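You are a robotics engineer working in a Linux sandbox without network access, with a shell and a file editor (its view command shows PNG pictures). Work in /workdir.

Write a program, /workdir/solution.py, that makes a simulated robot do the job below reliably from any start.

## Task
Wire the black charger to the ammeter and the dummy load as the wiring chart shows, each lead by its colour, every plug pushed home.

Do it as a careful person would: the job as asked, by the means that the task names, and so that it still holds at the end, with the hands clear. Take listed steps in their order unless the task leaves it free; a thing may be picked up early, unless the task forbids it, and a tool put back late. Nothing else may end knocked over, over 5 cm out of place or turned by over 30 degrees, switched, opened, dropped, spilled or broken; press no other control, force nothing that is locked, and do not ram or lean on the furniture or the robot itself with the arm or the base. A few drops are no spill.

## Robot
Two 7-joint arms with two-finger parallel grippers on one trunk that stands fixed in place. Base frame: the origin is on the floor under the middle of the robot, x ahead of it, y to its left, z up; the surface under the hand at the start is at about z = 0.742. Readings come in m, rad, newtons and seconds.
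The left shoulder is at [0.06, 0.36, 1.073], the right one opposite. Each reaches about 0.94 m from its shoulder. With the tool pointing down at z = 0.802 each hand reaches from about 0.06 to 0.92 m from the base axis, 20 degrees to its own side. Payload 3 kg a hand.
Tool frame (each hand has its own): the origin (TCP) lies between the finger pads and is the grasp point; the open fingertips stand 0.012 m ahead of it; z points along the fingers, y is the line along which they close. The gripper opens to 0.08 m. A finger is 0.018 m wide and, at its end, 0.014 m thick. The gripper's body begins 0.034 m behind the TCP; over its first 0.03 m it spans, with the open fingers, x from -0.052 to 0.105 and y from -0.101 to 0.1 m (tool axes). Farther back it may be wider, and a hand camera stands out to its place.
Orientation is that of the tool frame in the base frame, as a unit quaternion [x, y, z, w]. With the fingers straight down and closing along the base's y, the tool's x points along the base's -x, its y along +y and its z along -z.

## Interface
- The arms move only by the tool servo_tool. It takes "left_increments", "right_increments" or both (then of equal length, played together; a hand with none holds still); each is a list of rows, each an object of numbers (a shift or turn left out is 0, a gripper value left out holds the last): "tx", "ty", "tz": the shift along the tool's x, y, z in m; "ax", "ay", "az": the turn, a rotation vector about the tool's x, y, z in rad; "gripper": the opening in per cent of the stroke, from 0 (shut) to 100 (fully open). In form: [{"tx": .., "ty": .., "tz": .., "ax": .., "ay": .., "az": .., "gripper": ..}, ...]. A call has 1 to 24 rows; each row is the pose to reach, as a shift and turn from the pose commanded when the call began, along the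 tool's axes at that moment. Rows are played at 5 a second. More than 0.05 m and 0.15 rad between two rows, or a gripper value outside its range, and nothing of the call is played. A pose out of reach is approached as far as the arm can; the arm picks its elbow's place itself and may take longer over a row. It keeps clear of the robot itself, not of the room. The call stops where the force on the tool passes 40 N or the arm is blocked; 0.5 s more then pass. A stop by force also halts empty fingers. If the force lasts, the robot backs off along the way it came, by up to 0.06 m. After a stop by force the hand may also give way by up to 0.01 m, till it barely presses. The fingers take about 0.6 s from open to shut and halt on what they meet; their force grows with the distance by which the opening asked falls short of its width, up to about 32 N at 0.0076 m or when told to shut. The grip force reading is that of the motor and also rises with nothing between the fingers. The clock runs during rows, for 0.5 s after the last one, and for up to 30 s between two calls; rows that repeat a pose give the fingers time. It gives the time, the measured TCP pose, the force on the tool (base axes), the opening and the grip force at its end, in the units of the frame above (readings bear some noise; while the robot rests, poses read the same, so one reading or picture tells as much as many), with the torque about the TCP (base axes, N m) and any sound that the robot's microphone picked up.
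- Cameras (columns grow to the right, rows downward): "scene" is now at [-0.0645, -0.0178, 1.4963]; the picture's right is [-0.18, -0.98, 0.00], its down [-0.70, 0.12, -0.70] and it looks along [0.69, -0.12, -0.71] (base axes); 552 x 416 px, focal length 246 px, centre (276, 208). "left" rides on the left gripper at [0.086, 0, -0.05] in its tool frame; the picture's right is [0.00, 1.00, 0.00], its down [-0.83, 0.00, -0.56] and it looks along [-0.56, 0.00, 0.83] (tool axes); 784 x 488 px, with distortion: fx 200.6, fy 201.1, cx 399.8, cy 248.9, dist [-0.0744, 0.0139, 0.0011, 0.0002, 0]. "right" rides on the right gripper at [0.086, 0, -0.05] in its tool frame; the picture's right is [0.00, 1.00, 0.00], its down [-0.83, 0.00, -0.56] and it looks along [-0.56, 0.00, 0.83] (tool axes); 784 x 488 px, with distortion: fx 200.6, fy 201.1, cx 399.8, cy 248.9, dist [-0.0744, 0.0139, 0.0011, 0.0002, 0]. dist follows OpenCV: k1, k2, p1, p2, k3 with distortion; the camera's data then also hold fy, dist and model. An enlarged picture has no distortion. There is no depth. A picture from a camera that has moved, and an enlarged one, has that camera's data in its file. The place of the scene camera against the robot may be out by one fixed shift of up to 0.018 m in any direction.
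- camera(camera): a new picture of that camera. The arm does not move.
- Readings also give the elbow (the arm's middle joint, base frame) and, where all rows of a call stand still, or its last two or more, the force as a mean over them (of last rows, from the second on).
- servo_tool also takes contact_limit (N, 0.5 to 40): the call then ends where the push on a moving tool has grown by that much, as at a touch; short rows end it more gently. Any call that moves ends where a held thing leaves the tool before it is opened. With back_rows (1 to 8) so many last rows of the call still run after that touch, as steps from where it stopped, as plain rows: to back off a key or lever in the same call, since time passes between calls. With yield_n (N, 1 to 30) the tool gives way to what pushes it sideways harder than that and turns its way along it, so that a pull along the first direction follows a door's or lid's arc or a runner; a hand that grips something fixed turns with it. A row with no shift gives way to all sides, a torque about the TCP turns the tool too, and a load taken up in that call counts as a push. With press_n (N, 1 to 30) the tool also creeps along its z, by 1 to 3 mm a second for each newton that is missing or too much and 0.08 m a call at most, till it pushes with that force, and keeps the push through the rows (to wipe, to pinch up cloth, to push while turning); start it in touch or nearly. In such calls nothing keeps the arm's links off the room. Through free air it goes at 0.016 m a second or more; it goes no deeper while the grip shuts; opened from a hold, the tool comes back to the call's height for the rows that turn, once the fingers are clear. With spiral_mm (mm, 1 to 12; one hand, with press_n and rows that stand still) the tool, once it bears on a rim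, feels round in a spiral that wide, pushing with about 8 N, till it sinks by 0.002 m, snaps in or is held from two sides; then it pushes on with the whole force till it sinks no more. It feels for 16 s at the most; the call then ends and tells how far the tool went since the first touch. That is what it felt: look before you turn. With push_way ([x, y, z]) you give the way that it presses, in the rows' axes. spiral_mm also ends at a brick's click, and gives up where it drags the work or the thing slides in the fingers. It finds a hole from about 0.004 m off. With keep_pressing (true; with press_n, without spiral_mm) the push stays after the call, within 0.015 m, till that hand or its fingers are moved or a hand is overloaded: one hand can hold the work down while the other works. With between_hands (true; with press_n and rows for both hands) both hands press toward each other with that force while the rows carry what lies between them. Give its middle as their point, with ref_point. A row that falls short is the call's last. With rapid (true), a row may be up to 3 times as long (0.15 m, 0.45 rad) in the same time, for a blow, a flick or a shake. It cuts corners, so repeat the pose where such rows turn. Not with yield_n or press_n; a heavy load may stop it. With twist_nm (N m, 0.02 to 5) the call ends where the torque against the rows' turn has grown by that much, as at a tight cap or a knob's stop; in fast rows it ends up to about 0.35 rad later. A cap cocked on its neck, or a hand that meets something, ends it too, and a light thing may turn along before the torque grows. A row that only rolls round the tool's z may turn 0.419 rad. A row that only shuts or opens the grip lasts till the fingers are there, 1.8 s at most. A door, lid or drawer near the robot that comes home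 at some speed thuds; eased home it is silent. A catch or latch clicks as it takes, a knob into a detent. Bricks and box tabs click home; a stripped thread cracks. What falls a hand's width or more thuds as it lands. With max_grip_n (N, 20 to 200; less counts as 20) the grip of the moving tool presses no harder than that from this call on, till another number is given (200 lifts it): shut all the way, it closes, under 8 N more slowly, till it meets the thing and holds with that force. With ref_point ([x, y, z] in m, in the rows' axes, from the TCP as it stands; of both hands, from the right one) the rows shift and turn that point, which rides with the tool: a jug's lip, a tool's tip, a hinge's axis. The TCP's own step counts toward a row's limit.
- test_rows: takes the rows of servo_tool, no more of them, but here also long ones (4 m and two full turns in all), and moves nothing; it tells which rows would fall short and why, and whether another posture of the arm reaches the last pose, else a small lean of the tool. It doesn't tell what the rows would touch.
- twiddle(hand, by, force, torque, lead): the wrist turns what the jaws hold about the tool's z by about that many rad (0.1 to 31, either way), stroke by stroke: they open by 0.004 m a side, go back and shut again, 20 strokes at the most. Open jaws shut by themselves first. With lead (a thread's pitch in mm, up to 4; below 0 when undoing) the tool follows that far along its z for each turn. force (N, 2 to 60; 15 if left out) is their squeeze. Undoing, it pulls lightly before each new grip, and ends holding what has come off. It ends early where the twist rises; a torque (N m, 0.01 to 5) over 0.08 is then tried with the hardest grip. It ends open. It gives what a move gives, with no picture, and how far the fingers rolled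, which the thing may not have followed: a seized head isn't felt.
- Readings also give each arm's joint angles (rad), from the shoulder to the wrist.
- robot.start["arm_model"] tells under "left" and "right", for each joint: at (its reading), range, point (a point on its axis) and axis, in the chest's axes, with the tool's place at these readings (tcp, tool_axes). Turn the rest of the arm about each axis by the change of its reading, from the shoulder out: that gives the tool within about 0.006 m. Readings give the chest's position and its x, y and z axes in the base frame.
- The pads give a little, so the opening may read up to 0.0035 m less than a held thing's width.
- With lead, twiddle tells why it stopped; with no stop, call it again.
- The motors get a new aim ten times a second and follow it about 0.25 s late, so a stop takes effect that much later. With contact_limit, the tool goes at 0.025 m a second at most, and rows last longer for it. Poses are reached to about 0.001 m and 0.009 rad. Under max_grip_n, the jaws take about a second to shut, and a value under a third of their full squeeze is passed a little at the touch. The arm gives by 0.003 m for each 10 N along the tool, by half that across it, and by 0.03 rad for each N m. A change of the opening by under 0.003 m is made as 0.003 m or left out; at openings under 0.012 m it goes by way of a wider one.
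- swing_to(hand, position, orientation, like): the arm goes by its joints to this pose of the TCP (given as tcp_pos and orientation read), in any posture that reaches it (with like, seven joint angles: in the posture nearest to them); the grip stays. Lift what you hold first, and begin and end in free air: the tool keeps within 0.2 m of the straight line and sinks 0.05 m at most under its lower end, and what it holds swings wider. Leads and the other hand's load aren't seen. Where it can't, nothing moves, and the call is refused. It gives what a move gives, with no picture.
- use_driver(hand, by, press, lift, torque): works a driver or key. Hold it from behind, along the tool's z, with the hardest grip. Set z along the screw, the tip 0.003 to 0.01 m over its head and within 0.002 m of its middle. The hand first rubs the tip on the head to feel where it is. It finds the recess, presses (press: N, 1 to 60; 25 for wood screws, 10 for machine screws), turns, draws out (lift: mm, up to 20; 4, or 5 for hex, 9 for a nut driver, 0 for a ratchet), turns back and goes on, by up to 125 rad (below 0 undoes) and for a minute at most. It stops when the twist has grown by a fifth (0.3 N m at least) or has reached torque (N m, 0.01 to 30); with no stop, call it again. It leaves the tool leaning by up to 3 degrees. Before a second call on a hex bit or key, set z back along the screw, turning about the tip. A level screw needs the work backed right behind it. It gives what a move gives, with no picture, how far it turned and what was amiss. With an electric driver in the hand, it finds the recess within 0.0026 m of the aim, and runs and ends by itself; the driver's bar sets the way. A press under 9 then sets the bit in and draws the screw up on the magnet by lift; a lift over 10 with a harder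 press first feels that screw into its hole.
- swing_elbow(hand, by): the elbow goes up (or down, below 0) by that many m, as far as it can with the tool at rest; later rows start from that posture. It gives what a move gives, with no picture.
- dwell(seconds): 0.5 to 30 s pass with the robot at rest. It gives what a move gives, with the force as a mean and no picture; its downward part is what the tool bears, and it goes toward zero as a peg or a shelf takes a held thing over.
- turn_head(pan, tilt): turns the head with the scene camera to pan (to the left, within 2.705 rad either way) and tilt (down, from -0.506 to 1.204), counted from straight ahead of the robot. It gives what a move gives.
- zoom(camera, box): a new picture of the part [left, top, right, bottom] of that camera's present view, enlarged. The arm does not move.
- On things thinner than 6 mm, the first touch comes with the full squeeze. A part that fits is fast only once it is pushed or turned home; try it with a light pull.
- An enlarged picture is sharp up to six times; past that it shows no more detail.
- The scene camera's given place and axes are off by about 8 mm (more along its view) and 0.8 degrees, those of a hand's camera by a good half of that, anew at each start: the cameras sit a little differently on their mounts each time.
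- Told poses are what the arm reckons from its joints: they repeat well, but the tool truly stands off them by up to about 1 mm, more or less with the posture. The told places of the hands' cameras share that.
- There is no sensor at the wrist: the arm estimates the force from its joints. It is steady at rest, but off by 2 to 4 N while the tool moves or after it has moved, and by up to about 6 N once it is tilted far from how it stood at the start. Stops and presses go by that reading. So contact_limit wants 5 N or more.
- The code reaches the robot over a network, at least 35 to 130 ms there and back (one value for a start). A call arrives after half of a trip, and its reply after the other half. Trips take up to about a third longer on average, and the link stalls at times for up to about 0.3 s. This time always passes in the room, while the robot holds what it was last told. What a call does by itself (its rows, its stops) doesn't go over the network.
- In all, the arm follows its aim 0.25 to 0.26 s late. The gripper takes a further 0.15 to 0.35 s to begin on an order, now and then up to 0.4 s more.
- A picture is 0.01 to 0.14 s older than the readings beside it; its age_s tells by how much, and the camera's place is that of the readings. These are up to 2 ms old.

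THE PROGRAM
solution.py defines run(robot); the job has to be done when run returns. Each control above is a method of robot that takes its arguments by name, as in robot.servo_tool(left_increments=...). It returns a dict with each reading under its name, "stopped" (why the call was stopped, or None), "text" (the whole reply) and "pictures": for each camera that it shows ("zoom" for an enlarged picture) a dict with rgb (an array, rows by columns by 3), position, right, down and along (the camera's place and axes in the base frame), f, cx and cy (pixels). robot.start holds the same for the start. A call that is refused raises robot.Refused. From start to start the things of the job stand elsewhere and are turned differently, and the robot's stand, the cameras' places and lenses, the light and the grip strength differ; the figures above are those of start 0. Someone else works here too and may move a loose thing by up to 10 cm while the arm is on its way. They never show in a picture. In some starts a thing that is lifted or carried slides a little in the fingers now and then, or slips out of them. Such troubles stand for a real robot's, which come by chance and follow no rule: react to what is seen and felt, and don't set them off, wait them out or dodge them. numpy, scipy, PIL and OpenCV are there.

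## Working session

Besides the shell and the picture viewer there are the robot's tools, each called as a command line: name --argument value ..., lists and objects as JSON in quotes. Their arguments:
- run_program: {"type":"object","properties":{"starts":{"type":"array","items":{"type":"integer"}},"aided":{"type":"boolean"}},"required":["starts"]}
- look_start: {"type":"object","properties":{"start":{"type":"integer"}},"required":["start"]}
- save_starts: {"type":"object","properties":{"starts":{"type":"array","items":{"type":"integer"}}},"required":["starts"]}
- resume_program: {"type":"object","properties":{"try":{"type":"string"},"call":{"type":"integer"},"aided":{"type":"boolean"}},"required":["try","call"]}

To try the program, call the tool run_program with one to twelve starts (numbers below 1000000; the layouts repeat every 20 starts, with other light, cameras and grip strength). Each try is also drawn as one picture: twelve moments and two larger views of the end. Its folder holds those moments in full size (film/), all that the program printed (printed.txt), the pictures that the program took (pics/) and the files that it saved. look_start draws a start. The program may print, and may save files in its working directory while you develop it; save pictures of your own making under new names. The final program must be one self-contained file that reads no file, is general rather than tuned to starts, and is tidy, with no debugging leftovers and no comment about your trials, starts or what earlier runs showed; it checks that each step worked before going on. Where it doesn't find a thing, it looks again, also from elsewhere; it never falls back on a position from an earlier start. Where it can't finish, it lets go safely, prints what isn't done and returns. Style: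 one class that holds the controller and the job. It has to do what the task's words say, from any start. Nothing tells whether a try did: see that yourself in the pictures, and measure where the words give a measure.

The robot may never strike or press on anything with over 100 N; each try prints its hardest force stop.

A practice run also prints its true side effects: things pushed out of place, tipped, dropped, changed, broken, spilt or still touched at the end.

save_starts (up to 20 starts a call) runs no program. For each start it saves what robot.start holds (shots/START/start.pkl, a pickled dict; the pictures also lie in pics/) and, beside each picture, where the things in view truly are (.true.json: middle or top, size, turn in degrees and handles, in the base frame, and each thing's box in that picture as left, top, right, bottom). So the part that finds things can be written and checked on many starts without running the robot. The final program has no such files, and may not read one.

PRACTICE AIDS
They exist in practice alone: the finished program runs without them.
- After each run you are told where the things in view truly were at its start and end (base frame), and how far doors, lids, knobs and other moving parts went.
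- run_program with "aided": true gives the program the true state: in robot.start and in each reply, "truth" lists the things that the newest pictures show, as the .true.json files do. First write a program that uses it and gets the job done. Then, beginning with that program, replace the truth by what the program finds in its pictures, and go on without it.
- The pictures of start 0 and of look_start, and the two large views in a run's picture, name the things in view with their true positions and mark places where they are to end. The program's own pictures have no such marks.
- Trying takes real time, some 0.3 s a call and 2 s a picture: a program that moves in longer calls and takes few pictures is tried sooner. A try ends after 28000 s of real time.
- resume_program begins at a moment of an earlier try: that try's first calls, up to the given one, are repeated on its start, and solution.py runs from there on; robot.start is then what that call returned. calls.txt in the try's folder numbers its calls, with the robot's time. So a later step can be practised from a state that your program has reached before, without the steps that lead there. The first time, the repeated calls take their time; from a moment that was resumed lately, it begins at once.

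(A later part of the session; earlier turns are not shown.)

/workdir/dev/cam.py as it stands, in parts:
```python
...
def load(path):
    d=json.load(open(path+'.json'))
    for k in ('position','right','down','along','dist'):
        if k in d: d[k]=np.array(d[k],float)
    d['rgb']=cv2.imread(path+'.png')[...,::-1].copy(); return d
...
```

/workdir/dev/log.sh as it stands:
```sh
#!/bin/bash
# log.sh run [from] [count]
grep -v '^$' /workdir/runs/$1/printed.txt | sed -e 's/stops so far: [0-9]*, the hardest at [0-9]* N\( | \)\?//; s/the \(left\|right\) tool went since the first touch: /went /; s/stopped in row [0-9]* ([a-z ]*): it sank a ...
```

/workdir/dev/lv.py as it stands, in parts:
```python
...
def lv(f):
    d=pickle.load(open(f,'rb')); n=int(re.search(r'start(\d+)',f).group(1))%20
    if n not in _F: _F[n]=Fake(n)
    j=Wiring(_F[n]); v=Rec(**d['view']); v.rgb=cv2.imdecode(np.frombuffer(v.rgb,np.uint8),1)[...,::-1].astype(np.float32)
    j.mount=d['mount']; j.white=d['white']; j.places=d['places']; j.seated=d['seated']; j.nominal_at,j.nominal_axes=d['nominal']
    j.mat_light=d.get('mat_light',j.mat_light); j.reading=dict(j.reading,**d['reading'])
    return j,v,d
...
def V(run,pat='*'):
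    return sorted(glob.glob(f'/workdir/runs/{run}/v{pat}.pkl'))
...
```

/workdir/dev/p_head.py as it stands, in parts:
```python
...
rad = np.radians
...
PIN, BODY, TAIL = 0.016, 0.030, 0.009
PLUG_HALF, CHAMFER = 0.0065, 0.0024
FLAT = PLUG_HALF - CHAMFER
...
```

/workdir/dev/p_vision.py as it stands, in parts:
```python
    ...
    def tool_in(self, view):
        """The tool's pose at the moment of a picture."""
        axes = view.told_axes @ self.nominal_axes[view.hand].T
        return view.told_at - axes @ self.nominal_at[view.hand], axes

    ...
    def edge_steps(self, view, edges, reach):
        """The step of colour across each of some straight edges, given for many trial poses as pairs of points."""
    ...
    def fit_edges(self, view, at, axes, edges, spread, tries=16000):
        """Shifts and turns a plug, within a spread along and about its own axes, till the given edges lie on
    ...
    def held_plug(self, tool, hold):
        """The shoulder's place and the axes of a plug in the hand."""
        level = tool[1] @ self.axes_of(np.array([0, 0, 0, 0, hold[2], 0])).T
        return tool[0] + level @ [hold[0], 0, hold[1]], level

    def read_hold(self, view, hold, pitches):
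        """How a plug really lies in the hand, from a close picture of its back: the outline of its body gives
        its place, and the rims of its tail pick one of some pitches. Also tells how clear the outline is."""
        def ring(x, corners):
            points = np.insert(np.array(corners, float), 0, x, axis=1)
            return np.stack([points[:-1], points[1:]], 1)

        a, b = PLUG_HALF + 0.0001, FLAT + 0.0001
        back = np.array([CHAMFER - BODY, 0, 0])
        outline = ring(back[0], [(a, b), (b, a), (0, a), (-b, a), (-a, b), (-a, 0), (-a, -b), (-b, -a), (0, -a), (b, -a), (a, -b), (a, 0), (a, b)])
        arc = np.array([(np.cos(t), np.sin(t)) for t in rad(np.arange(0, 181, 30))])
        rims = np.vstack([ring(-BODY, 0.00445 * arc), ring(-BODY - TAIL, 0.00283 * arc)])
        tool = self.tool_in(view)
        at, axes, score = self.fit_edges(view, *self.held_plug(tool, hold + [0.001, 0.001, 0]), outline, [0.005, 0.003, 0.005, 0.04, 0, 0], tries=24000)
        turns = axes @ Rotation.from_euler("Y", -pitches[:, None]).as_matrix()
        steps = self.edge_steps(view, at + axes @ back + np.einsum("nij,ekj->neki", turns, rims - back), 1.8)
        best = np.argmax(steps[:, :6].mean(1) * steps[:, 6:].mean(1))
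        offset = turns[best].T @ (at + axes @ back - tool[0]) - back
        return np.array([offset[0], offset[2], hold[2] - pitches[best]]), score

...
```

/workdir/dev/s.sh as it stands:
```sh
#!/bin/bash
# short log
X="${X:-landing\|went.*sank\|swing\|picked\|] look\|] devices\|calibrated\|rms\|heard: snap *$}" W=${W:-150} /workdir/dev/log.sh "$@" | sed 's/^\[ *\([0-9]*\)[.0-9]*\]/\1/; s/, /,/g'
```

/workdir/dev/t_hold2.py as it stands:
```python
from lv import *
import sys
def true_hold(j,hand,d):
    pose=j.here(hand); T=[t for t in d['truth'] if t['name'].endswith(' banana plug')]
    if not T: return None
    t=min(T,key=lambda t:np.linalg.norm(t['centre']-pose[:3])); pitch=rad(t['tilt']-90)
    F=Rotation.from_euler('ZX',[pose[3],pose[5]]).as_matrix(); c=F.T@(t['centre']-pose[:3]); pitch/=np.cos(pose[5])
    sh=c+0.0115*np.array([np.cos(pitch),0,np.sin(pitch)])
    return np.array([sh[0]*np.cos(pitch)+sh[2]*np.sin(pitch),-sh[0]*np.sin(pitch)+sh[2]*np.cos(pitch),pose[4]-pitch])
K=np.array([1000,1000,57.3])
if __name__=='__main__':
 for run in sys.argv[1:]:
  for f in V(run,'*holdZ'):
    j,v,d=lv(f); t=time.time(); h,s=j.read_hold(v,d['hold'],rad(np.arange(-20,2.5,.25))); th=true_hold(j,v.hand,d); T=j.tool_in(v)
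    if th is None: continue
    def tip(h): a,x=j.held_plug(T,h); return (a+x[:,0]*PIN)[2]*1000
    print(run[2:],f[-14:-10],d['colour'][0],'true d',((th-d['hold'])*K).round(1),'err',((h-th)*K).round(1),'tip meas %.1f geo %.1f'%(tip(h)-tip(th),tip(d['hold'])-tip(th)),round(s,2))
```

```bash
cd /workdir; export X='landing\|went.*sank\|swing\|picked\|] look\|] devices\|calibrated\|rms\|heard: snap *|* *$\|INSERT True\| hold '; for s in 7 10 11 12; do W=170 dev/s.sh 017_start$s; done
```

```text
52 MOVE relay yellow left c0.29 [[0.553,-0.017,-95,8,0],[0.537,-0.083,-66,8,0]] v16 stuck bb 7s
89 MOVE rake black right c1.11 [[0.635,-0.044,0,12,0],[0.597,-0.044,0,12,0]] v21 stuck bb 7s
114 MOVE relay black left c0.36 [[0.576,-0.048,-57,8,0],[0.478,-0.081,-114,8,0]] v25 stuck b 7s
152 MOVE rake black right c0.71 [[0.675,-0.035,0,27,0],[0.592,-0.035,0,27,0]] v30 stuck b 8s
172 MOVE wire black right load c1.78 [[0.581,-0.054,133,27,0],[0.683,-0.194,0,27,0]] v34 stuck 3s
221 MOVE wire black right charger c3.00 [[0.478,-0.094,82,31,0],[0.709,0.189,4,31,3]] v40 stuck 4s
280 MOVE wire yellow left load c1.29 [[0.567,-0.056,-70,27,0],[0.682,-0.106,0,27,0]] v47 stuck 15s
322 MOVE wire yellow left ammeter c1.80 [[0.508,-0.009,-92,27,0],[0.682,0.001,0,27,0]] v53 stuck 3s
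373 MOVE wire red right ammeter c2.02 [[0.532,-0.161,100,27,0],[0.682,0.049,0,27,0]] v59 stuck 12s
425 MOVE relay red left c0.25 [[0.486,-0.161,-88,8,0],[0.472,-0.105,-158,8,0]] v65 stuck 10s
459 MOVE wire red left charger c2.52 [[0.459,-0.1,36,27,0],[0.711,0.152,4,27,-21]] v70 stuck 2s
498 MOVE wire green left charger c2.52 [[0.504,0.084,-79,31,0],[0.706,0.235,4,31,0]] v77 stuck 2s
547 MOVE wire green left load c2.87 [[0.469,0.061,-76,27,0],[0.683,-0.15,0,27,0]] v83 stuck 2s
572 * TOUCH row 5
576 * went [0.0001,0.01,-0.0005]
588 INSERT False [-20.3 5.3 -6.3] -5/5@-23.1 -3/4@-21.6 -4/2@-20.9 -1/2@-20.3
599 * went [0.0014,0.0035,0.0037]
617 INSERT False [-18.8 3.1 3.8] 3/1@-18.8
Trying again: the green plug didn't go into the load
628 * TOUCH row 3
645 MOVE wire green right load c0.88 [[0.595,-0.15,-7,27,0],[0.683,-0.15,0,27,0]] v89 stuck 6s
669 * went [0,0.0001,0.0008]
687 INSERT False [-15.2 0.1 0.8] 2/-0@-15.2
Trying again: the plug has slid too far in the fingers
706 MOVE wire green right load c0.72 [[0.587,-0.155,-6,27,0],[0.683,-0.15,0,27,0]] v95 stuck 2s
731 * went [-0.0001,-0.0005,0.0008]
750 INSERT False [-16.2 -1.2 0.6] 5/-1@-16.0 2/0@-16.2
774 INSERT False [-5.3 0.2 -4.8] 11/1@-9.3 14/2@-7.5 23/1@-6.1 30/2@-5.7 33/2@-5.7 33/1@-5.7 35/1@-5.3 -1/-5@-5.3 -1/-3@-5.3
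Trying again: the green plug didn't go into the load
803 MOVE relay green left c0.43 [[0.591,-0.155,-5,8,0],[0.467,-0.069,-0,8,0]] v101 stuck 13s
836 MOVE wire green right load c1.63 [[0.463,-0.076,-8,27,0],[0.683,-0.15,0,27,0]] v105 stuck 4s
879 END seated 8
end
52 MOVE wire black right load c1.52 [[0.52,-0.13,113,27,0],[0.633,-0.143,0,27,0]] v16 stuck 7s
104 MOVE wire yellow left ammeter c1.66 [[0.519,0.186,-102,27,0],[0.632,0.052,-0,27,0]] v22 stuck 11s
141 MOVE wire yellow left load c1.68 [[0.564,0.175,-105,22,0],[0.633,-0.055,0,22,0]] v28 stuck 4s
194 MOVE rake black right c0.56 [[0.583,-0.108,0,12,0],[0.53,-0.109,0,12,0]] v34 stuck b 14s
218 MOVE wire green left load c2.45 [[0.466,0.102,-96,27,0],[0.632,-0.099,0,27,0]] v38 stuck 8s
269 MOVE wire red right ammeter c1.76 [[0.456,-0.043,61,27,0],[0.632,0.1,-0,27,0]] v44 stuck 13s
317 MOVE wire red left charger c2.58 [[0.413,-0.018,48,27,0],[0.66,0.187,14,27,-30]] v50 stuck 12s
366 MOVE wire black right charger c3.11 [[0.512,-0.116,136,31,0],[0.65,0.226,14,31,-12]] v57 stuck 10s
388 SHORT at [ 0.576 0.14 0.847 37.811 31.277 -9.574] goal [ 0.592 0.212 0.856 13.503 31. -12. ] [2.855,-1.724,-1.618,1.812,-2.257,1.333,0.888] ['work','wire'
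Trying again: the right arm fell short of its aim
414 MOVE wire black left charger c2.06 [[0.537,0.137,59,27,0],[0.651,0.226,13,27,-15]] v62 stuck 5s
464 MOVE wire green left charger c2.65 [[0.425,0.107,-83,27,0],[0.641,0.267,13,27,0]] v69 stuck 2s
520 END seated 8
end
52 MOVE rake black right c0.68 [[0.594,-0.242,0,12,0],[0.505,-0.283,0,12,0]] v16 stuck bb 7s
70 MOVE rake black right c0.68 [[0.632,-0.252,0,33,0],[0.549,-0.252,0,33,0]] v20 stuck b 5s
82 * TOUCH row 6
89 MOVE rake black right c0.56 [[0.614,-0.253,0,20,0],[0.546,-0.253,0,20,0]] v24 stuck b 2s
117 MOVE wire yellow left ammeter c1.57 [[0.503,-0.074,-102,27,0],[0.632,-0.099,-0,27,0]] v28 stuck 4s
156 MOVE relay yellow left c0.24 [[0.546,-0.095,-104,-20,0],[0.49,-0.094,-66,-20,0]] v34 stuck 3s
177 * TOUCH row 3
186 MOVE wire yellow left load c2.20 [[0.479,-0.114,-120,27,0],[0.632,-0.207,0,27,0]] v39 stuck 4s
218 * went [0,0.0008,-0.0008]
237 INSERT False [-15.4 1.5 -0.3] 4/2@-15.2 2/1@-15.4
Trying again: the plug has slid too far in the fingers
248 * TOUCH row 2
267 MOVE wire yellow right load c0.74 [[0.536,-0.209,-9,27,0],[0.632,-0.207,0,27,0]] v46 stuck 12s
311 MOVE relay black left c0.38 [[0.53,-0.265,-46,8,0],[0.509,-0.204,-114,8,0]] v52 stuck 10s
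348 MOVE wire black right load c1.46 [[0.506,-0.211,79,27,0],[0.632,-0.295,0,27,0]] v57 stuck 7s
388 MOVE wire black right charger c2.50 [[0.486,-0.268,95,27,0],[0.653,0.111,-15,27,0]] v63 stuck 3s
437 MOVE wire red right ammeter c1.70 [[0.47,-0.18,69,27,0],[0.633,-0.051,-0,27,0]] v70 stuck 2s
473 SHORT at [ 0.607 -0.054 0.868 -0.458 25.54 0.574] goal [ 0.44 -0.053 1.05 -0.458 50. 0.574] [0.737,0.754,-0.141,1.475,2.84,-0.574,-2.257] ['look_round','l
482 MOVE wire red right charger c2.26 [[0.426,-0.163,65,27,0],[0.642,0.069,-15,27,0]] v76 stuck 3s
533 MOVE wire green left charger c2.25 [[0.413,0.066,-103,27,0],[0.665,0.154,-15,27,0]] v83 stuck 5s
578 MOVE wire green left load c3.33 [[0.459,0.056,-102,27,0],[0.632,-0.25,0,27,-3]] v89 stuck 1s
622 END seated 8
end
51 MOVE relay red left c0.37 [[0.547,-0.028,-101,8,0],[0.499,-0.02,-114,8,0]] v16 stuck r 6s
89 MOVE rake red right c0.67 [[0.613,-0.063,0,12,0],[0.569,-0.063,0,12,0]] v21 stuck r 7s
114 MOVE wire yellow left ammeter c1.70 [[0.564,0.245,-99,27,0],[0.683,0.101,-0,27,0]] v25 stuck 7s
160 MOVE wire yellow left load c1.74 [[0.61,0.236,-103,22,0],[0.684,-0.007,0,22,0]] v31 stuck 4s
207 MOVE wire black right load c2.06 [[0.587,0.093,98,31,0],[0.682,-0.095,0,31,0]] v37 stuck 7s
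218 * TOUCH row 5
Trying again: something is in the way of the fingers at the black plug
237 MOVE wire black left load c2.11 [[0.543,0.092,-85,27,0],[0.683,-0.095,0,27,0]] v42 stuck 8s
Trying again: the black plug doesn't lie as it was seen
261 MOVE wire black right load c2.37 [[0.542,0.084,97,27,0],[0.683,-0.095,0,27,0]] v47 stuck 7s
302 MOVE wire red right ammeter c2.18 [[0.573,-0.035,91,27,0],[0.683,0.149,-0,27,0]] v53 stuck 3s
319 * heard: thud
356 MOVE rake black left c0.86 [[0.61,0.07,-0,12,0],[0.566,0.07,-0,12,0]] v59 stuck b 11s
373 test: left hand would fall short: row 6,7 (row 6: joint 7 at its end (1 is at the shoulder); short by 0.006 m and 0.89 rad; another posture of the arm reac
373 MOVE relay red left c0.41 [[0.475,-0.009,-70,8,0],[0.533,-0.013,-158,8,0]] v63 stuck 8s
408 MOVE wire red left charger c2.66 [[0.518,-0.01,41,31,0],[0.715,0.233,21,31,-36]] v68 stuck 2s
433 SHORT at [ 0.676 0.218 0.817 20.743 30.922 -35.958] goal [ 0.684 0.221 0.794 20.589 31.526 -36. ] [-0.276,0.78,0.499,2.243,0.035,-0.569,0.459] ['run','wor
Trying again: the left arm fell short of its aim
454 MOVE wire red left charger c1.97 [[0.585,0.214,50,31,0],[0.715,0.233,21,31,-36]] v75 stuck 3s
495 MOVE relay black left c0.63 [[0.55,0.101,-76,8,0],[0.499,0.1,-114,8,0]] v82 stuck 2s
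517 * TOUCH row 5
531 MOVE relay black left c0.23 [[0.496,0.109,79,-20,0],[0.541,0.073,66,-20,0]] v87 stuck 2s
559 MOVE relay black left c0.25 [[0.531,0.091,-85,8,0],[0.475,0.103,-136,8,0]] v92 stuck 2s
578 * TOUCH row 5
589 MOVE wire black left charger c2.39 [[0.468,0.101,58,27,0],[0.701,0.272,21,27,-24]] v97 stuck 2s
633 MOVE wire green left charger c2.10 [[0.51,0.19,-87,27,0],[0.688,0.308,21,27,0]] v104 stuck 2s
682 MOVE wire green left load c2.40 [[0.464,0.188,-88,27,0],[0.683,-0.051,0,27,0]] v110 stuck 1s
739 END seated 8
end
```

View /workdir/runs/017_start7/film.png

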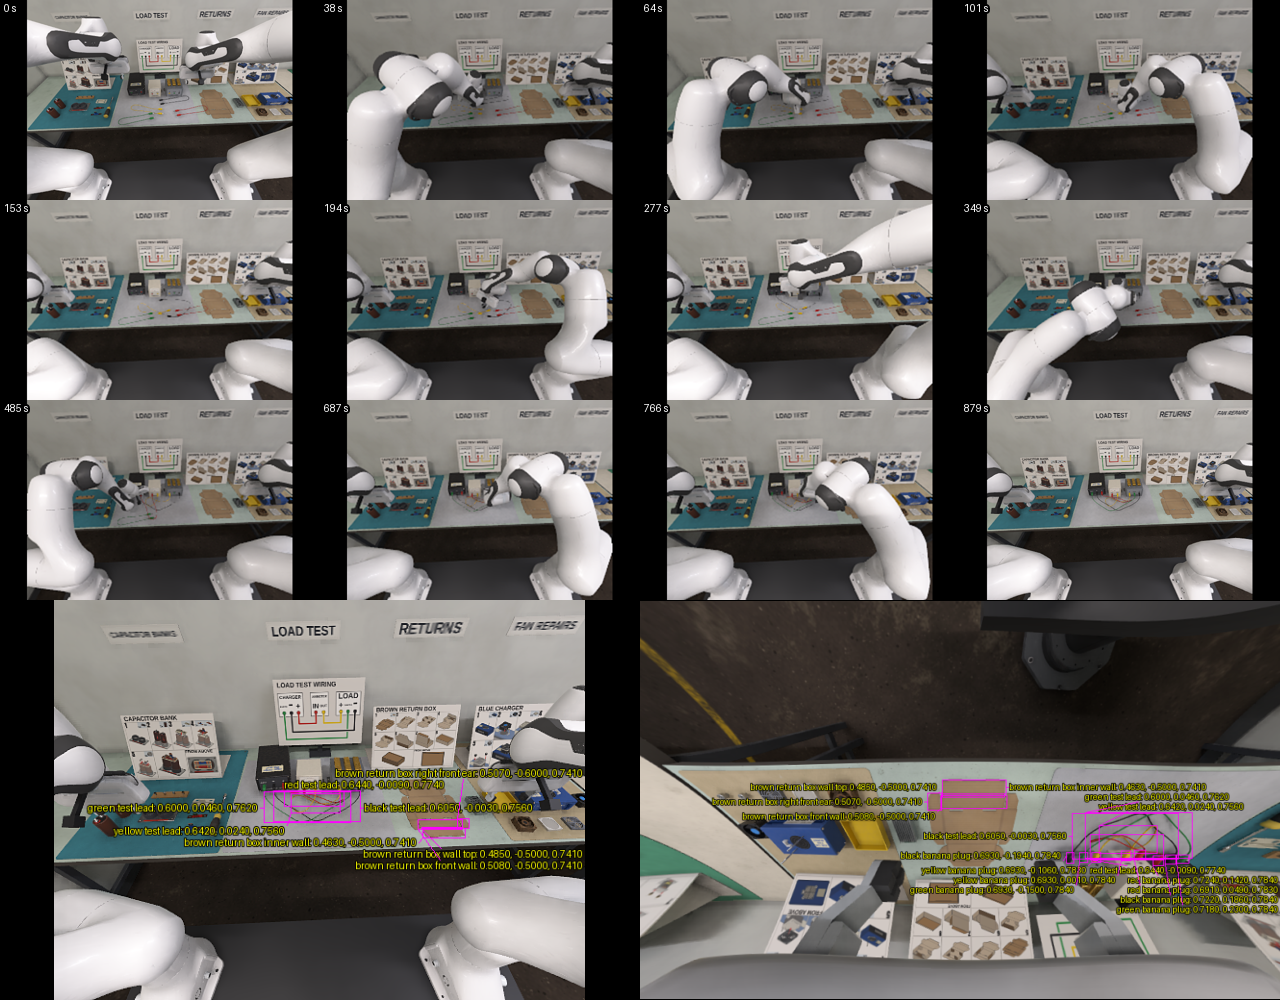

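```bash
cd /workdir; X='swing\|] look\|] devices\|calibrated\|rms' W=190 dev/s.sh 017_start7 | awk '($1>=547 && $1<=880) || /Trying/'; X='swing\|] look\|] devices\|calibrated\|rms' W=190 dev/s.sh 017_start11 | awk '($1>=186 && $1<=300)'; cd dev; python3 lv.py 017_start7 4 380 84 85 86 90 91 92 96 97 98 106 107; ls ../runs/017_start7 | sed -n '88,112p' | tr '\n' ' '
```

```text
547 MOVE wire green left load c2.87 [[0.469,0.061,-76,27,0],[0.683,-0.15,0,27,0]] v83 stuck 2s
553 landing -0.025 clutter 0.13
565 picked err [-1.4 0.4] hold [ 21.83 -12.7 26.8083] w 0.0129 grip 29.6
570 hold [ 21.8 -12.7 26.8] > [ 21.8 -12.7 26.8] err [-11.2 -0.7 5.3] w 0.0122
572 * TOUCH row 5
576 * went [0.0001,0.01,-0.0005]
588 INSERT False [-20.3 5.3 -6.3] -5/5@-23.1 -3/4@-21.6 -4/2@-20.9 -1/2@-20.3
592 hold [ 21.8 -12.7 26.8] > [ 21.8 -12.7 26.8] err [-2.5 -0.2 23.6] w 0.0122
599 * went [0.0014,0.0035,0.0037]
617 INSERT False [-18.8 3.1 3.8] 3/1@-18.8
Trying again: the green plug didn't go into the load
628 * TOUCH row 3
645 MOVE wire green right load c0.88 [[0.595,-0.15,-7,27,0],[0.683,-0.15,0,27,0]] v89 stuck 6s
650 landing -0.005 clutter 0.04
662 picked err [-0.4 -1.5] hold [ 21.6592 -12. 27.0785] w 0.0122 grip 30.5
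665 hold [ 21.7 -12. 27.1] > [ 21.7 -12. 27.1] err [ 1.6 -5.3 17.1] w 0.0122
669 * went [0,0.0001,0.0008]
687 INSERT False [-15.2 0.1 0.8] 2/-0@-15.2
Trying again: the plug has slid too far in the fingers
706 MOVE wire green right load c0.72 [[0.587,-0.155,-6,27,0],[0.683,-0.15,0,27,0]] v95 stuck 2s
712 landing -0.005 clutter 0.00
724 picked err [-0.6 -1.7] hold [ 22.119 -12.2 27.0738] w 0.0122 grip 30.2
727 hold [ 22.1 -12.2 27.1] > [ 22.1 -12.2 27.1] err [ 1.4 -2.3 14.4] w 0.0122
731 * went [-0.0001,-0.0005,0.0008]
750 INSERT False [-16.2 -1.2 0.6] 5/-1@-16.0 2/0@-16.2
754 hold [ 22.1 -12.2 27.1] > [ 22.3 -11.6 19.1] err [ 2.1 -1.8 6.1] w 0.0122
758 * went [0.0057,0.0004,-0.0054] | sank
774 INSERT False [-5.3 0.2 -4.8] 11/1@-9.3 14/2@-7.5 23/1@-6.1 30/2@-5.7 33/2@-5.7 33/1@-5.7 35/1@-5.3 -1/-5@-5.3 -1/-3@-5.3
Trying again: the green plug didn't go into the load
803 MOVE relay green left c0.43 [[0.591,-0.155,-5,8,0],[0.467,-0.069,-0,8,0]] v101 stuck 13s
809 landing -0.010 clutter 0.03
820 picked err [-0.1 -1.7] hold [ 16.9971 -11.3 7.5694] w 0.0122 grip 29.9
836 MOVE wire green right load c1.63 [[0.463,-0.076,-8,27,0],[0.683,-0.15,0,27,0]] v105 stuck 4s
840 landing 0.000 clutter 0.00
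852 picked err [-0.6 -1.6] hold [ 21.159 -13. 26.9039] w 0.0122 grip 29.8
855 hold [ 21.2 -13. 26.9] > [ 20.9 -13.9 26.4] err [-1.4 -1. 0.3] w 0.0122
860 * went [0.0067,-0.0001,0.0008] | sank
865 * heard: snap
867 INSERT True [-0.9 0.9 -0.2] 11/0@-4.6 10/-0@-0.9 2/-1@-0.9
879 END seated 8
186 MOVE wire yellow left load c2.20 [[0.479,-0.114,-120,27,0],[0.632,-0.207,0,27,0]] v39 stuck 4s
195 landing 0.000 clutter 0.00
207 picked err [-0.1 -0.7] hold [ 21.3334 -13. 26.6913] w 0.012 grip 45.4
212 hold [ 21.3 -13. 26.7] > [ 21.3 -13. 26.7] err [ 2.4 -0.4 13.7] w 0.012
218 * went [0,0.0008,-0.0008]
237 INSERT False [-15.4 1.5 -0.3] 4/2@-15.2 2/1@-15.4
248 * TOUCH row 2
267 MOVE wire yellow right load c0.74 [[0.536,-0.209,-9,27,0],[0.632,-0.207,0,27,0]] v46 stuck 12s
272 landing 0.000 clutter 0.00
283 picked err [-1.4 -0.5] hold [ 21.6255 -13. 26.9337] w 0.012 grip 44.7
285 hold [ 21.6 -13. 26.9] > [ 21.5 -13.4 25.2] err [-1.1 0.1 0.2] w 0.012
289 * went [0.0088,-0.0002,0.001] | sank
294 * heard: snap
296 INSERT True [2.1 0.5 0.5] 10/3@-2.4 7/1@2.1 2/-0@2.1
v082_ovZ.pkl v083_ov.pkl v084_pickZ.pkl v085_holdZ.pkl v086_holdZ.pkl v087_ovZ.pkl v088_ovZ.pkl v089_ov.pkl v090_pickZ.pkl v091_holdZ.pkl v092_holdZ.pkl v093_ovZ.pkl v094_ovZ.pkl v095_ov.pkl v096_pickZ.pkl v097_holdZ.pkl v098_holdZ.pkl v099_ovZ.pkl v100_ovZ.pkl v101_ov.pkl v102_pickZ.pkl v103_ovZ.pkl v104_ovZ.pkl v105_ov.pkl v106_pickZ.pkl 
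```

View /workdir/pics/s.png

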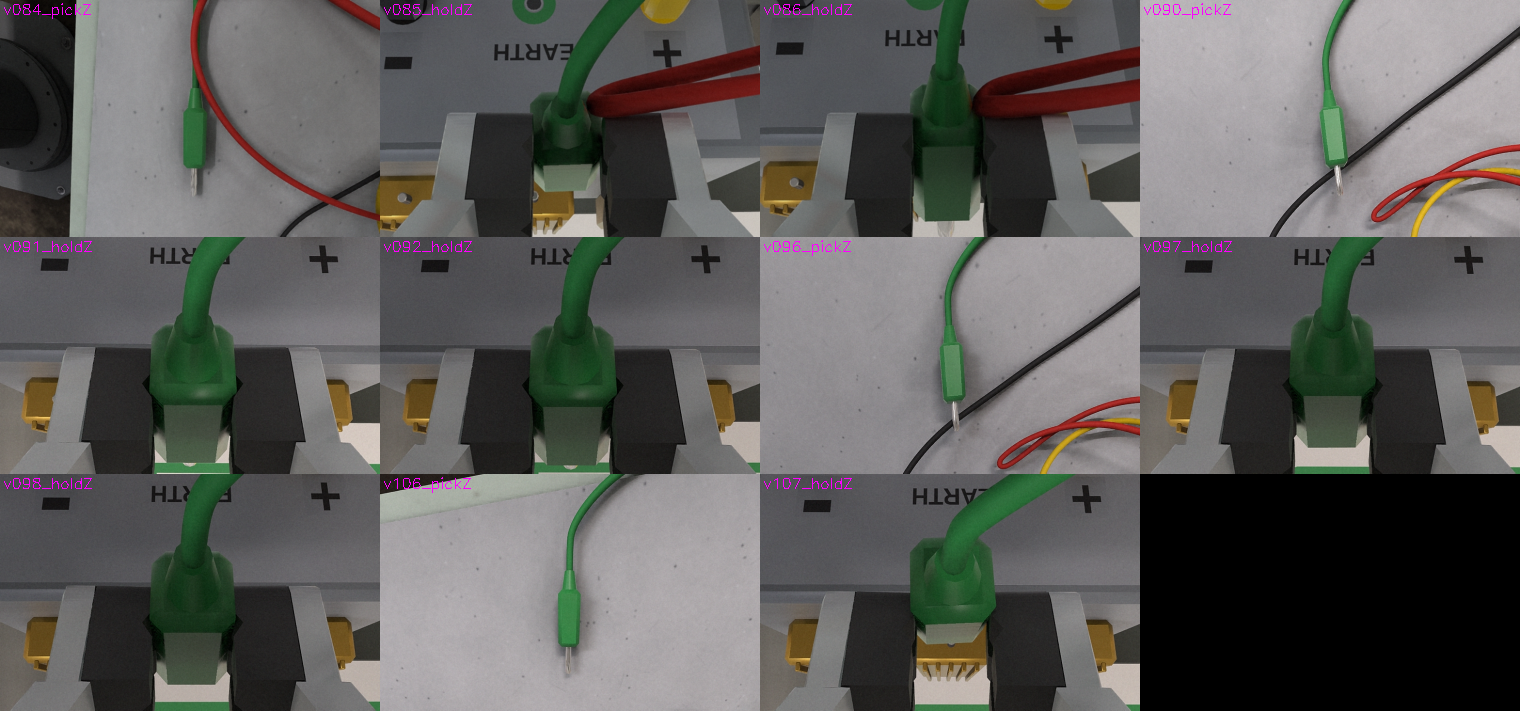

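```bash
cd /workdir/dev; cat > t_hold4.py <<'E'
from t_hold2 import *
import os
def ring(x, corners):
    points = np.insert(np.array(corners, float), 0, x, axis=1); return np.stack([points[:-1], points[1:]], 1)
a, b = PLUG_HALF + 0.0001, FLAT + 0.0001
back = np.array([CHAMFER - BODY, 0, 0])
outline = ring(back[0], [(a, b), (b, a), (0, a), (-b, a), (-a, b), (-a, 0), (-a, -b), (-b, -a), (0, -a), (b, -a), (a, -b), (a, 0), (a, b)])
arc = np.array([(np.cos(t), np.sin(t)) for t in rad(np.arange(0, 181, 30))])
rims = np.vstack([ring(-BODY, 0.00445 * arc), ring(-BODY - TAIL, 0.00283 * arc)])
C=pickle.load(open('/workdir/pics/holds.pkl','rb')) if os.path.exists('/workdir/pics/holds.pkl') else {}
def data(runs):
  for run in runs:
    for f in V(run,'*holdZ'):
        j,v,d=lv(f); th=true_hold(j,v.hand,d)
        if th is None: continue
        if f not in C:
            C[f]=j.fit_edges(v,*j.held_plug(j.tool_in(v),d['hold']+[0.001,0.001,0]),outline,[0.005,0.003,0.005,0.04,0,0],tries=24000)
        yield f,j,v,d,th,C[f]
  pickle.dump(C,open('/workdir/pics/holds.pkl','wb'))
RUNS=[os.path.basename(r) for r in sorted(glob.glob('/workdir/runs/01[5-9]_*')+glob.glob('/workdir/runs/02*'))]
if __name__=='__main__':
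  pitches=rad(np.arange(-24,24.1,.25)); E=[]; ims=[]; names=[]
  for f,j,v,d,th,(at,axes,score) in data(RUNS):
    turns = axes @ Rotation.from_euler("Y", -pitches[:, None]).as_matrix()
    def place(edges): return at + axes @ back + np.einsum("nij,ekj->neki", turns, edges - back)
    steps = j.edge_steps(v, place(rims), 1.8); r=steps[:, :6].mean(1) * steps[:, 6:].mean(1)
    front=ring(-CHAMFER,[(-0.0035,PLUG_HALF),(0,PLUG_HALF),(0.0035,PLUG_HALF)])
    fs=j.edge_steps(v,place(front),1.8).mean(1)
    eye=j.eye(v)[0]; vis=np.einsum('ni,ni->n',turns[:,:,2],eye-(at+axes@back))-PLUG_HALF   # height of the eye over the top face
    ang=np.degrees(vis/0.1)
    tp=d['hold'][2]-th[2]; k=np.argmin(abs(pitches-tp)); k0=np.argmax(r)
    win=np.abs(pitches-tp)<rad(3); kf=np.argmax(fs*win)
    print(f[14:].split('_hold')[0][2:].replace('start',''),d['colour'][0],'true %.1f rims %.1f'%(np.degrees(tp),np.degrees(pitches[k0]-tp)),'r %.2f rtrue %.2f'%(r[k0],(r*win).max()),'front %.1f f %.1f fmax %.1f ang %.0f s %.2f'%(np.degrees(pitches[kf]-tp),fs[kf],(fs*(ang>2)).max(),ang[k],score))
E
python3 t_hold4.py > /workdir/pics/h4.txt; wc -l /workdir/pics/h4.txt; awk '{ if ($6>2 || $6<-2 || $4>4 || $4<-4 || NR%8==0) print}' /workdir/pics/h4.txt
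```

```text
0 /workdir/pics/h4.txtTraceback (most recent call last):
  File "/workdir/dev/t_hold4.py", line 29, in <module>
    eye=j.eye(v)[0]; vis=np.einsum('ni,ni->n',turns[:,:,2],eye-(at+axes@back))-PLUG_HALF   # height of the eye over the top face
                         ~~~~~~~~~^^^^^^^^^^^^^^^^^^^^^^^^^^^^^^^^^^^^^^^^^^^^
    return c_einsum(*operands, **kwargs)
ValueError: einstein sum subscripts string contains too many subscripts for operand 1
```

```bash
cd /workdir/dev; sed -i "s/np.einsum('ni,ni->n',turns\[:,:,2\],eye-(at+axes@back))/turns[:,:,2]@(eye-(at+axes@back))/" t_hold4.py; python3 t_hold4.py > /workdir/pics/h4.txt; wc -l /workdir/pics/h4.txt; awk '{ if ($6>2 || $6<-2 || $4>4 || $4<-4 || NR%8==0) print}' /workdir/pics/h4.txt
```

```text
126 /workdir/pics/h4.txt
5_0/v081 g true 0.1 rims -0.1 r 1.01 rtrue 1.01 front -1.6 f 4.5 fmax 2.8 ang 1 s 1.43
5_3/v045 y true -8.1 rims -2.4 r 3.87 rtrue 3.87 front 1.8 f 1.5 fmax 0.8 ang -8 s 1.41
5_3/v059 y true -11.3 rims 34.1 r 0.70 rtrue 0.13 front 1.1 f 0.5 fmax 0.5 ang -9 s 1.01
5_3/v060 y true -12.9 rims 13.9 r 0.44 rtrue 0.25 front 2.9 f 1.9 fmax 0.9 ang -10 s 1.03
5_3/v061 y true -28.7 rims 24.7 r 0.43 rtrue 0.00 front 4.7 f 0.1 fmax 0.8 ang -22 s 1.09
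5_3/v067 y true 3.3 rims 0.5 r 0.52 rtrue 0.52 front 1.0 f 2.5 fmax 2.5 ang 7 s 1.15
5_3/v121 r true -2.1 rims -1.2 r 4.66 rtrue 4.66 front -0.4 f 2.2 fmax 0.3 ang -5 s 1.66
5_4/v042 y true -4.6 rims -5.1 r 2.71 rtrue 2.29 front -0.6 f 2.3 fmax 3.2 ang -5 s 1.31
5_4/v069 g true 4.8 rims -0.5 r 1.09 rtrue 1.09 front 0.2 f 2.2 fmax 2.2 ang 7 s 1.22
5_4/v101 r true 0.5 rims -0.8 r 0.85 rtrue 0.85 front -0.3 f 3.8 fmax 3.8 ang 4 s 1.80
5_6/v041 b true 0.4 rims -15.6 r 0.09 rtrue 0.07 front 0.9 f 0.6 fmax 8.4 ang 8 s 0.93
5_6/v042 b true -0.3 rims 15.8 r 9.06 rtrue 1.07 front 2.5 f 1.7 fmax 1.7 ang 17 s 1.43
5_6/v043 b true -0.1 rims 16.1 r 7.37 rtrue 1.38 front 2.9 f 1.5 fmax 1.6 ang 18 s 1.32
5_6/v049 b true 4.1 rims -0.1 r 1.77 rtrue 1.77 front 0.7 f 2.8 fmax 7.4 ang 10 s 1.29
5_6/v061 y true 4.3 rims -0.3 r 0.91 rtrue 0.91 front 0.5 f 4.7 fmax 4.7 ang 7 s 1.42
5_6/v067 r true 16.1 rims -11.1 r 0.83 rtrue 0.22 front 0.1 f 3.2 fmax 3.2 ang 17 s 1.18
6_13/v058 r true 0.4 rims -0.4 r 0.64 rtrue 0.64 front -0.1 f 2.8 fmax 2.8 ang 9 s 1.85
6_17/v031 y true -0.1 rims 6.9 r 0.61 rtrue 0.16 front -2.6 f 1.8 fmax 1.8 ang 21 s 1.26
6_17/v032 y true -8.0 rims 8.3 r 0.76 rtrue 0.12 front -3.0 f 1.4 fmax 1.8 ang 20 s 1.26
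6_17/v057 b true -0.2 rims -13.5 r 0.26 rtrue 0.20 front 1.0 f 0.3 fmax 2.1 ang 6 s 1.11
6_17/v058 b true 16.5 rims -30.3 r 0.92 rtrue 0.26 front 2.7 f 2.7 fmax 2.7 ang 9 s 1.07
6_17/v077 y true -16.3 rims 35.1 r 0.30 rtrue 0.11 front 0.6 f 6.9 fmax 3.0 ang -1 s 1.04
6_17/v098 y true -6.6 rims -15.4 r 1.29 rtrue 0.67 front -0.4 f 4.3 fmax 2.4 ang 1 s 1.38
6_17/v099 y true -8.7 rims -15.0 r 1.67 rtrue 0.57 front -0.8 f 2.9 fmax 6.8 ang 1 s 1.19
6_17/v105 y true 0.1 rims 14.6 r 0.97 rtrue 0.71 front 1.4 f 5.1 fmax 5.4 ang 11 s 1.20
6_17/v106 y true -54.6 rims 41.9 r 0.17 rtrue 0.00 front 30.6 f 0.9 fmax 0.6 ang -1 s 0.73
6_17/v117 y true -1.4 rims -1.4 r 0.91 rtrue 0.91 front 2.4 f 5.4 fmax 5.4 ang 5 s 1.49
6_2/v068 b true -5.5 rims -0.3 r 1.80 rtrue 1.80 front -1.0 f 7.2 fmax 2.5 ang 1 s 1.42
6_5/v059 b true 0.3 rims -0.8 r 0.55 rtrue 0.55 front 1.5 f 6.8 fmax 6.8 ang 9 s 1.36
6_5/v096 g true -5.1 rims -0.7 r 1.59 rtrue 1.59 front 0.1 f 3.7 fmax 4.3 ang 0 s 1.27
6_5/v103 g true 0.4 rims 16.6 r 0.79 rtrue 0.25 front 1.8 f 2.0 fmax 2.0 ang 7 s 1.29
7_10/v030 y true 0.9 rims -0.4 r 1.29 rtrue 1.29 front 0.3 f 3.0 fmax 7.0 ang 15 s 1.43
7_10/v065 b true -4.3 rims -1.7 r 1.46 rtrue 1.46 front -1.0 f 7.3 fmax 0.7 ang 1 s 1.28
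7_11/v030 y true 4.4 rims -0.7 r 1.41 rtrue 1.41 front 0.1 f 1.2 fmax 2.3 ang 13 s 1.36
7_11/v041 y true 13.7 rims 9.0 r 0.71 rtrue 0.22 front -1.7 f 2.6 fmax 2.6 ang 21 s 1.08
7_11/v042 y true 13.6 rims 9.6 r 0.80 rtrue 0.22 front 1.6 f 2.5 fmax 2.5 ang 20 s 1.08
7_12/v027 y true 0.7 rims -0.4 r 0.80 rtrue 0.80 front -0.2 f 1.4 fmax 1.8 ang 8 s 1.72
7_12/v100 b true -0.0 rims -16.0 r 0.45 rtrue 0.39 front 0.5 f 0.2 fmax 0.4 ang 7 s 1.10
7_12/v112 g true 0.0 rims -0.0 r 0.68 rtrue 0.68 front 0.2 f 3.7 fmax 6.0 ang 7 s 1.45
7_7/v085 g true 5.3 rims -12.3 r 0.48 rtrue 0.33 front -0.3 f 2.3 fmax 4.5 ang 13 s 1.11
7_7/v086 g true 23.6 rims -17.1 r 0.16 rtrue 0.15 front -2.4 f 0.0 fmax 7.7 ang 28 s 0.86
7_7/v091 g true 17.1 rims 1.4 r 0.45 rtrue 0.45 front -0.4 f 2.9 fmax 3.5 ang 20 s 1.16
7_7/v092 g true 16.9 rims 2.4 r 0.72 rtrue 0.72 front 2.9 f 4.2 fmax 6.0 ang 20 s 1.05
7_7/v097 g true 14.4 rims -5.6 r 0.24 rtrue 0.14 front 1.4 f 7.6 fmax 7.6 ang 18 s 1.09
7_7/v098 g true 14.1 rims -6.4 r 0.24 rtrue 0.16 front 1.9 f 7.5 fmax 7.5 ang 18 s 1.08
```

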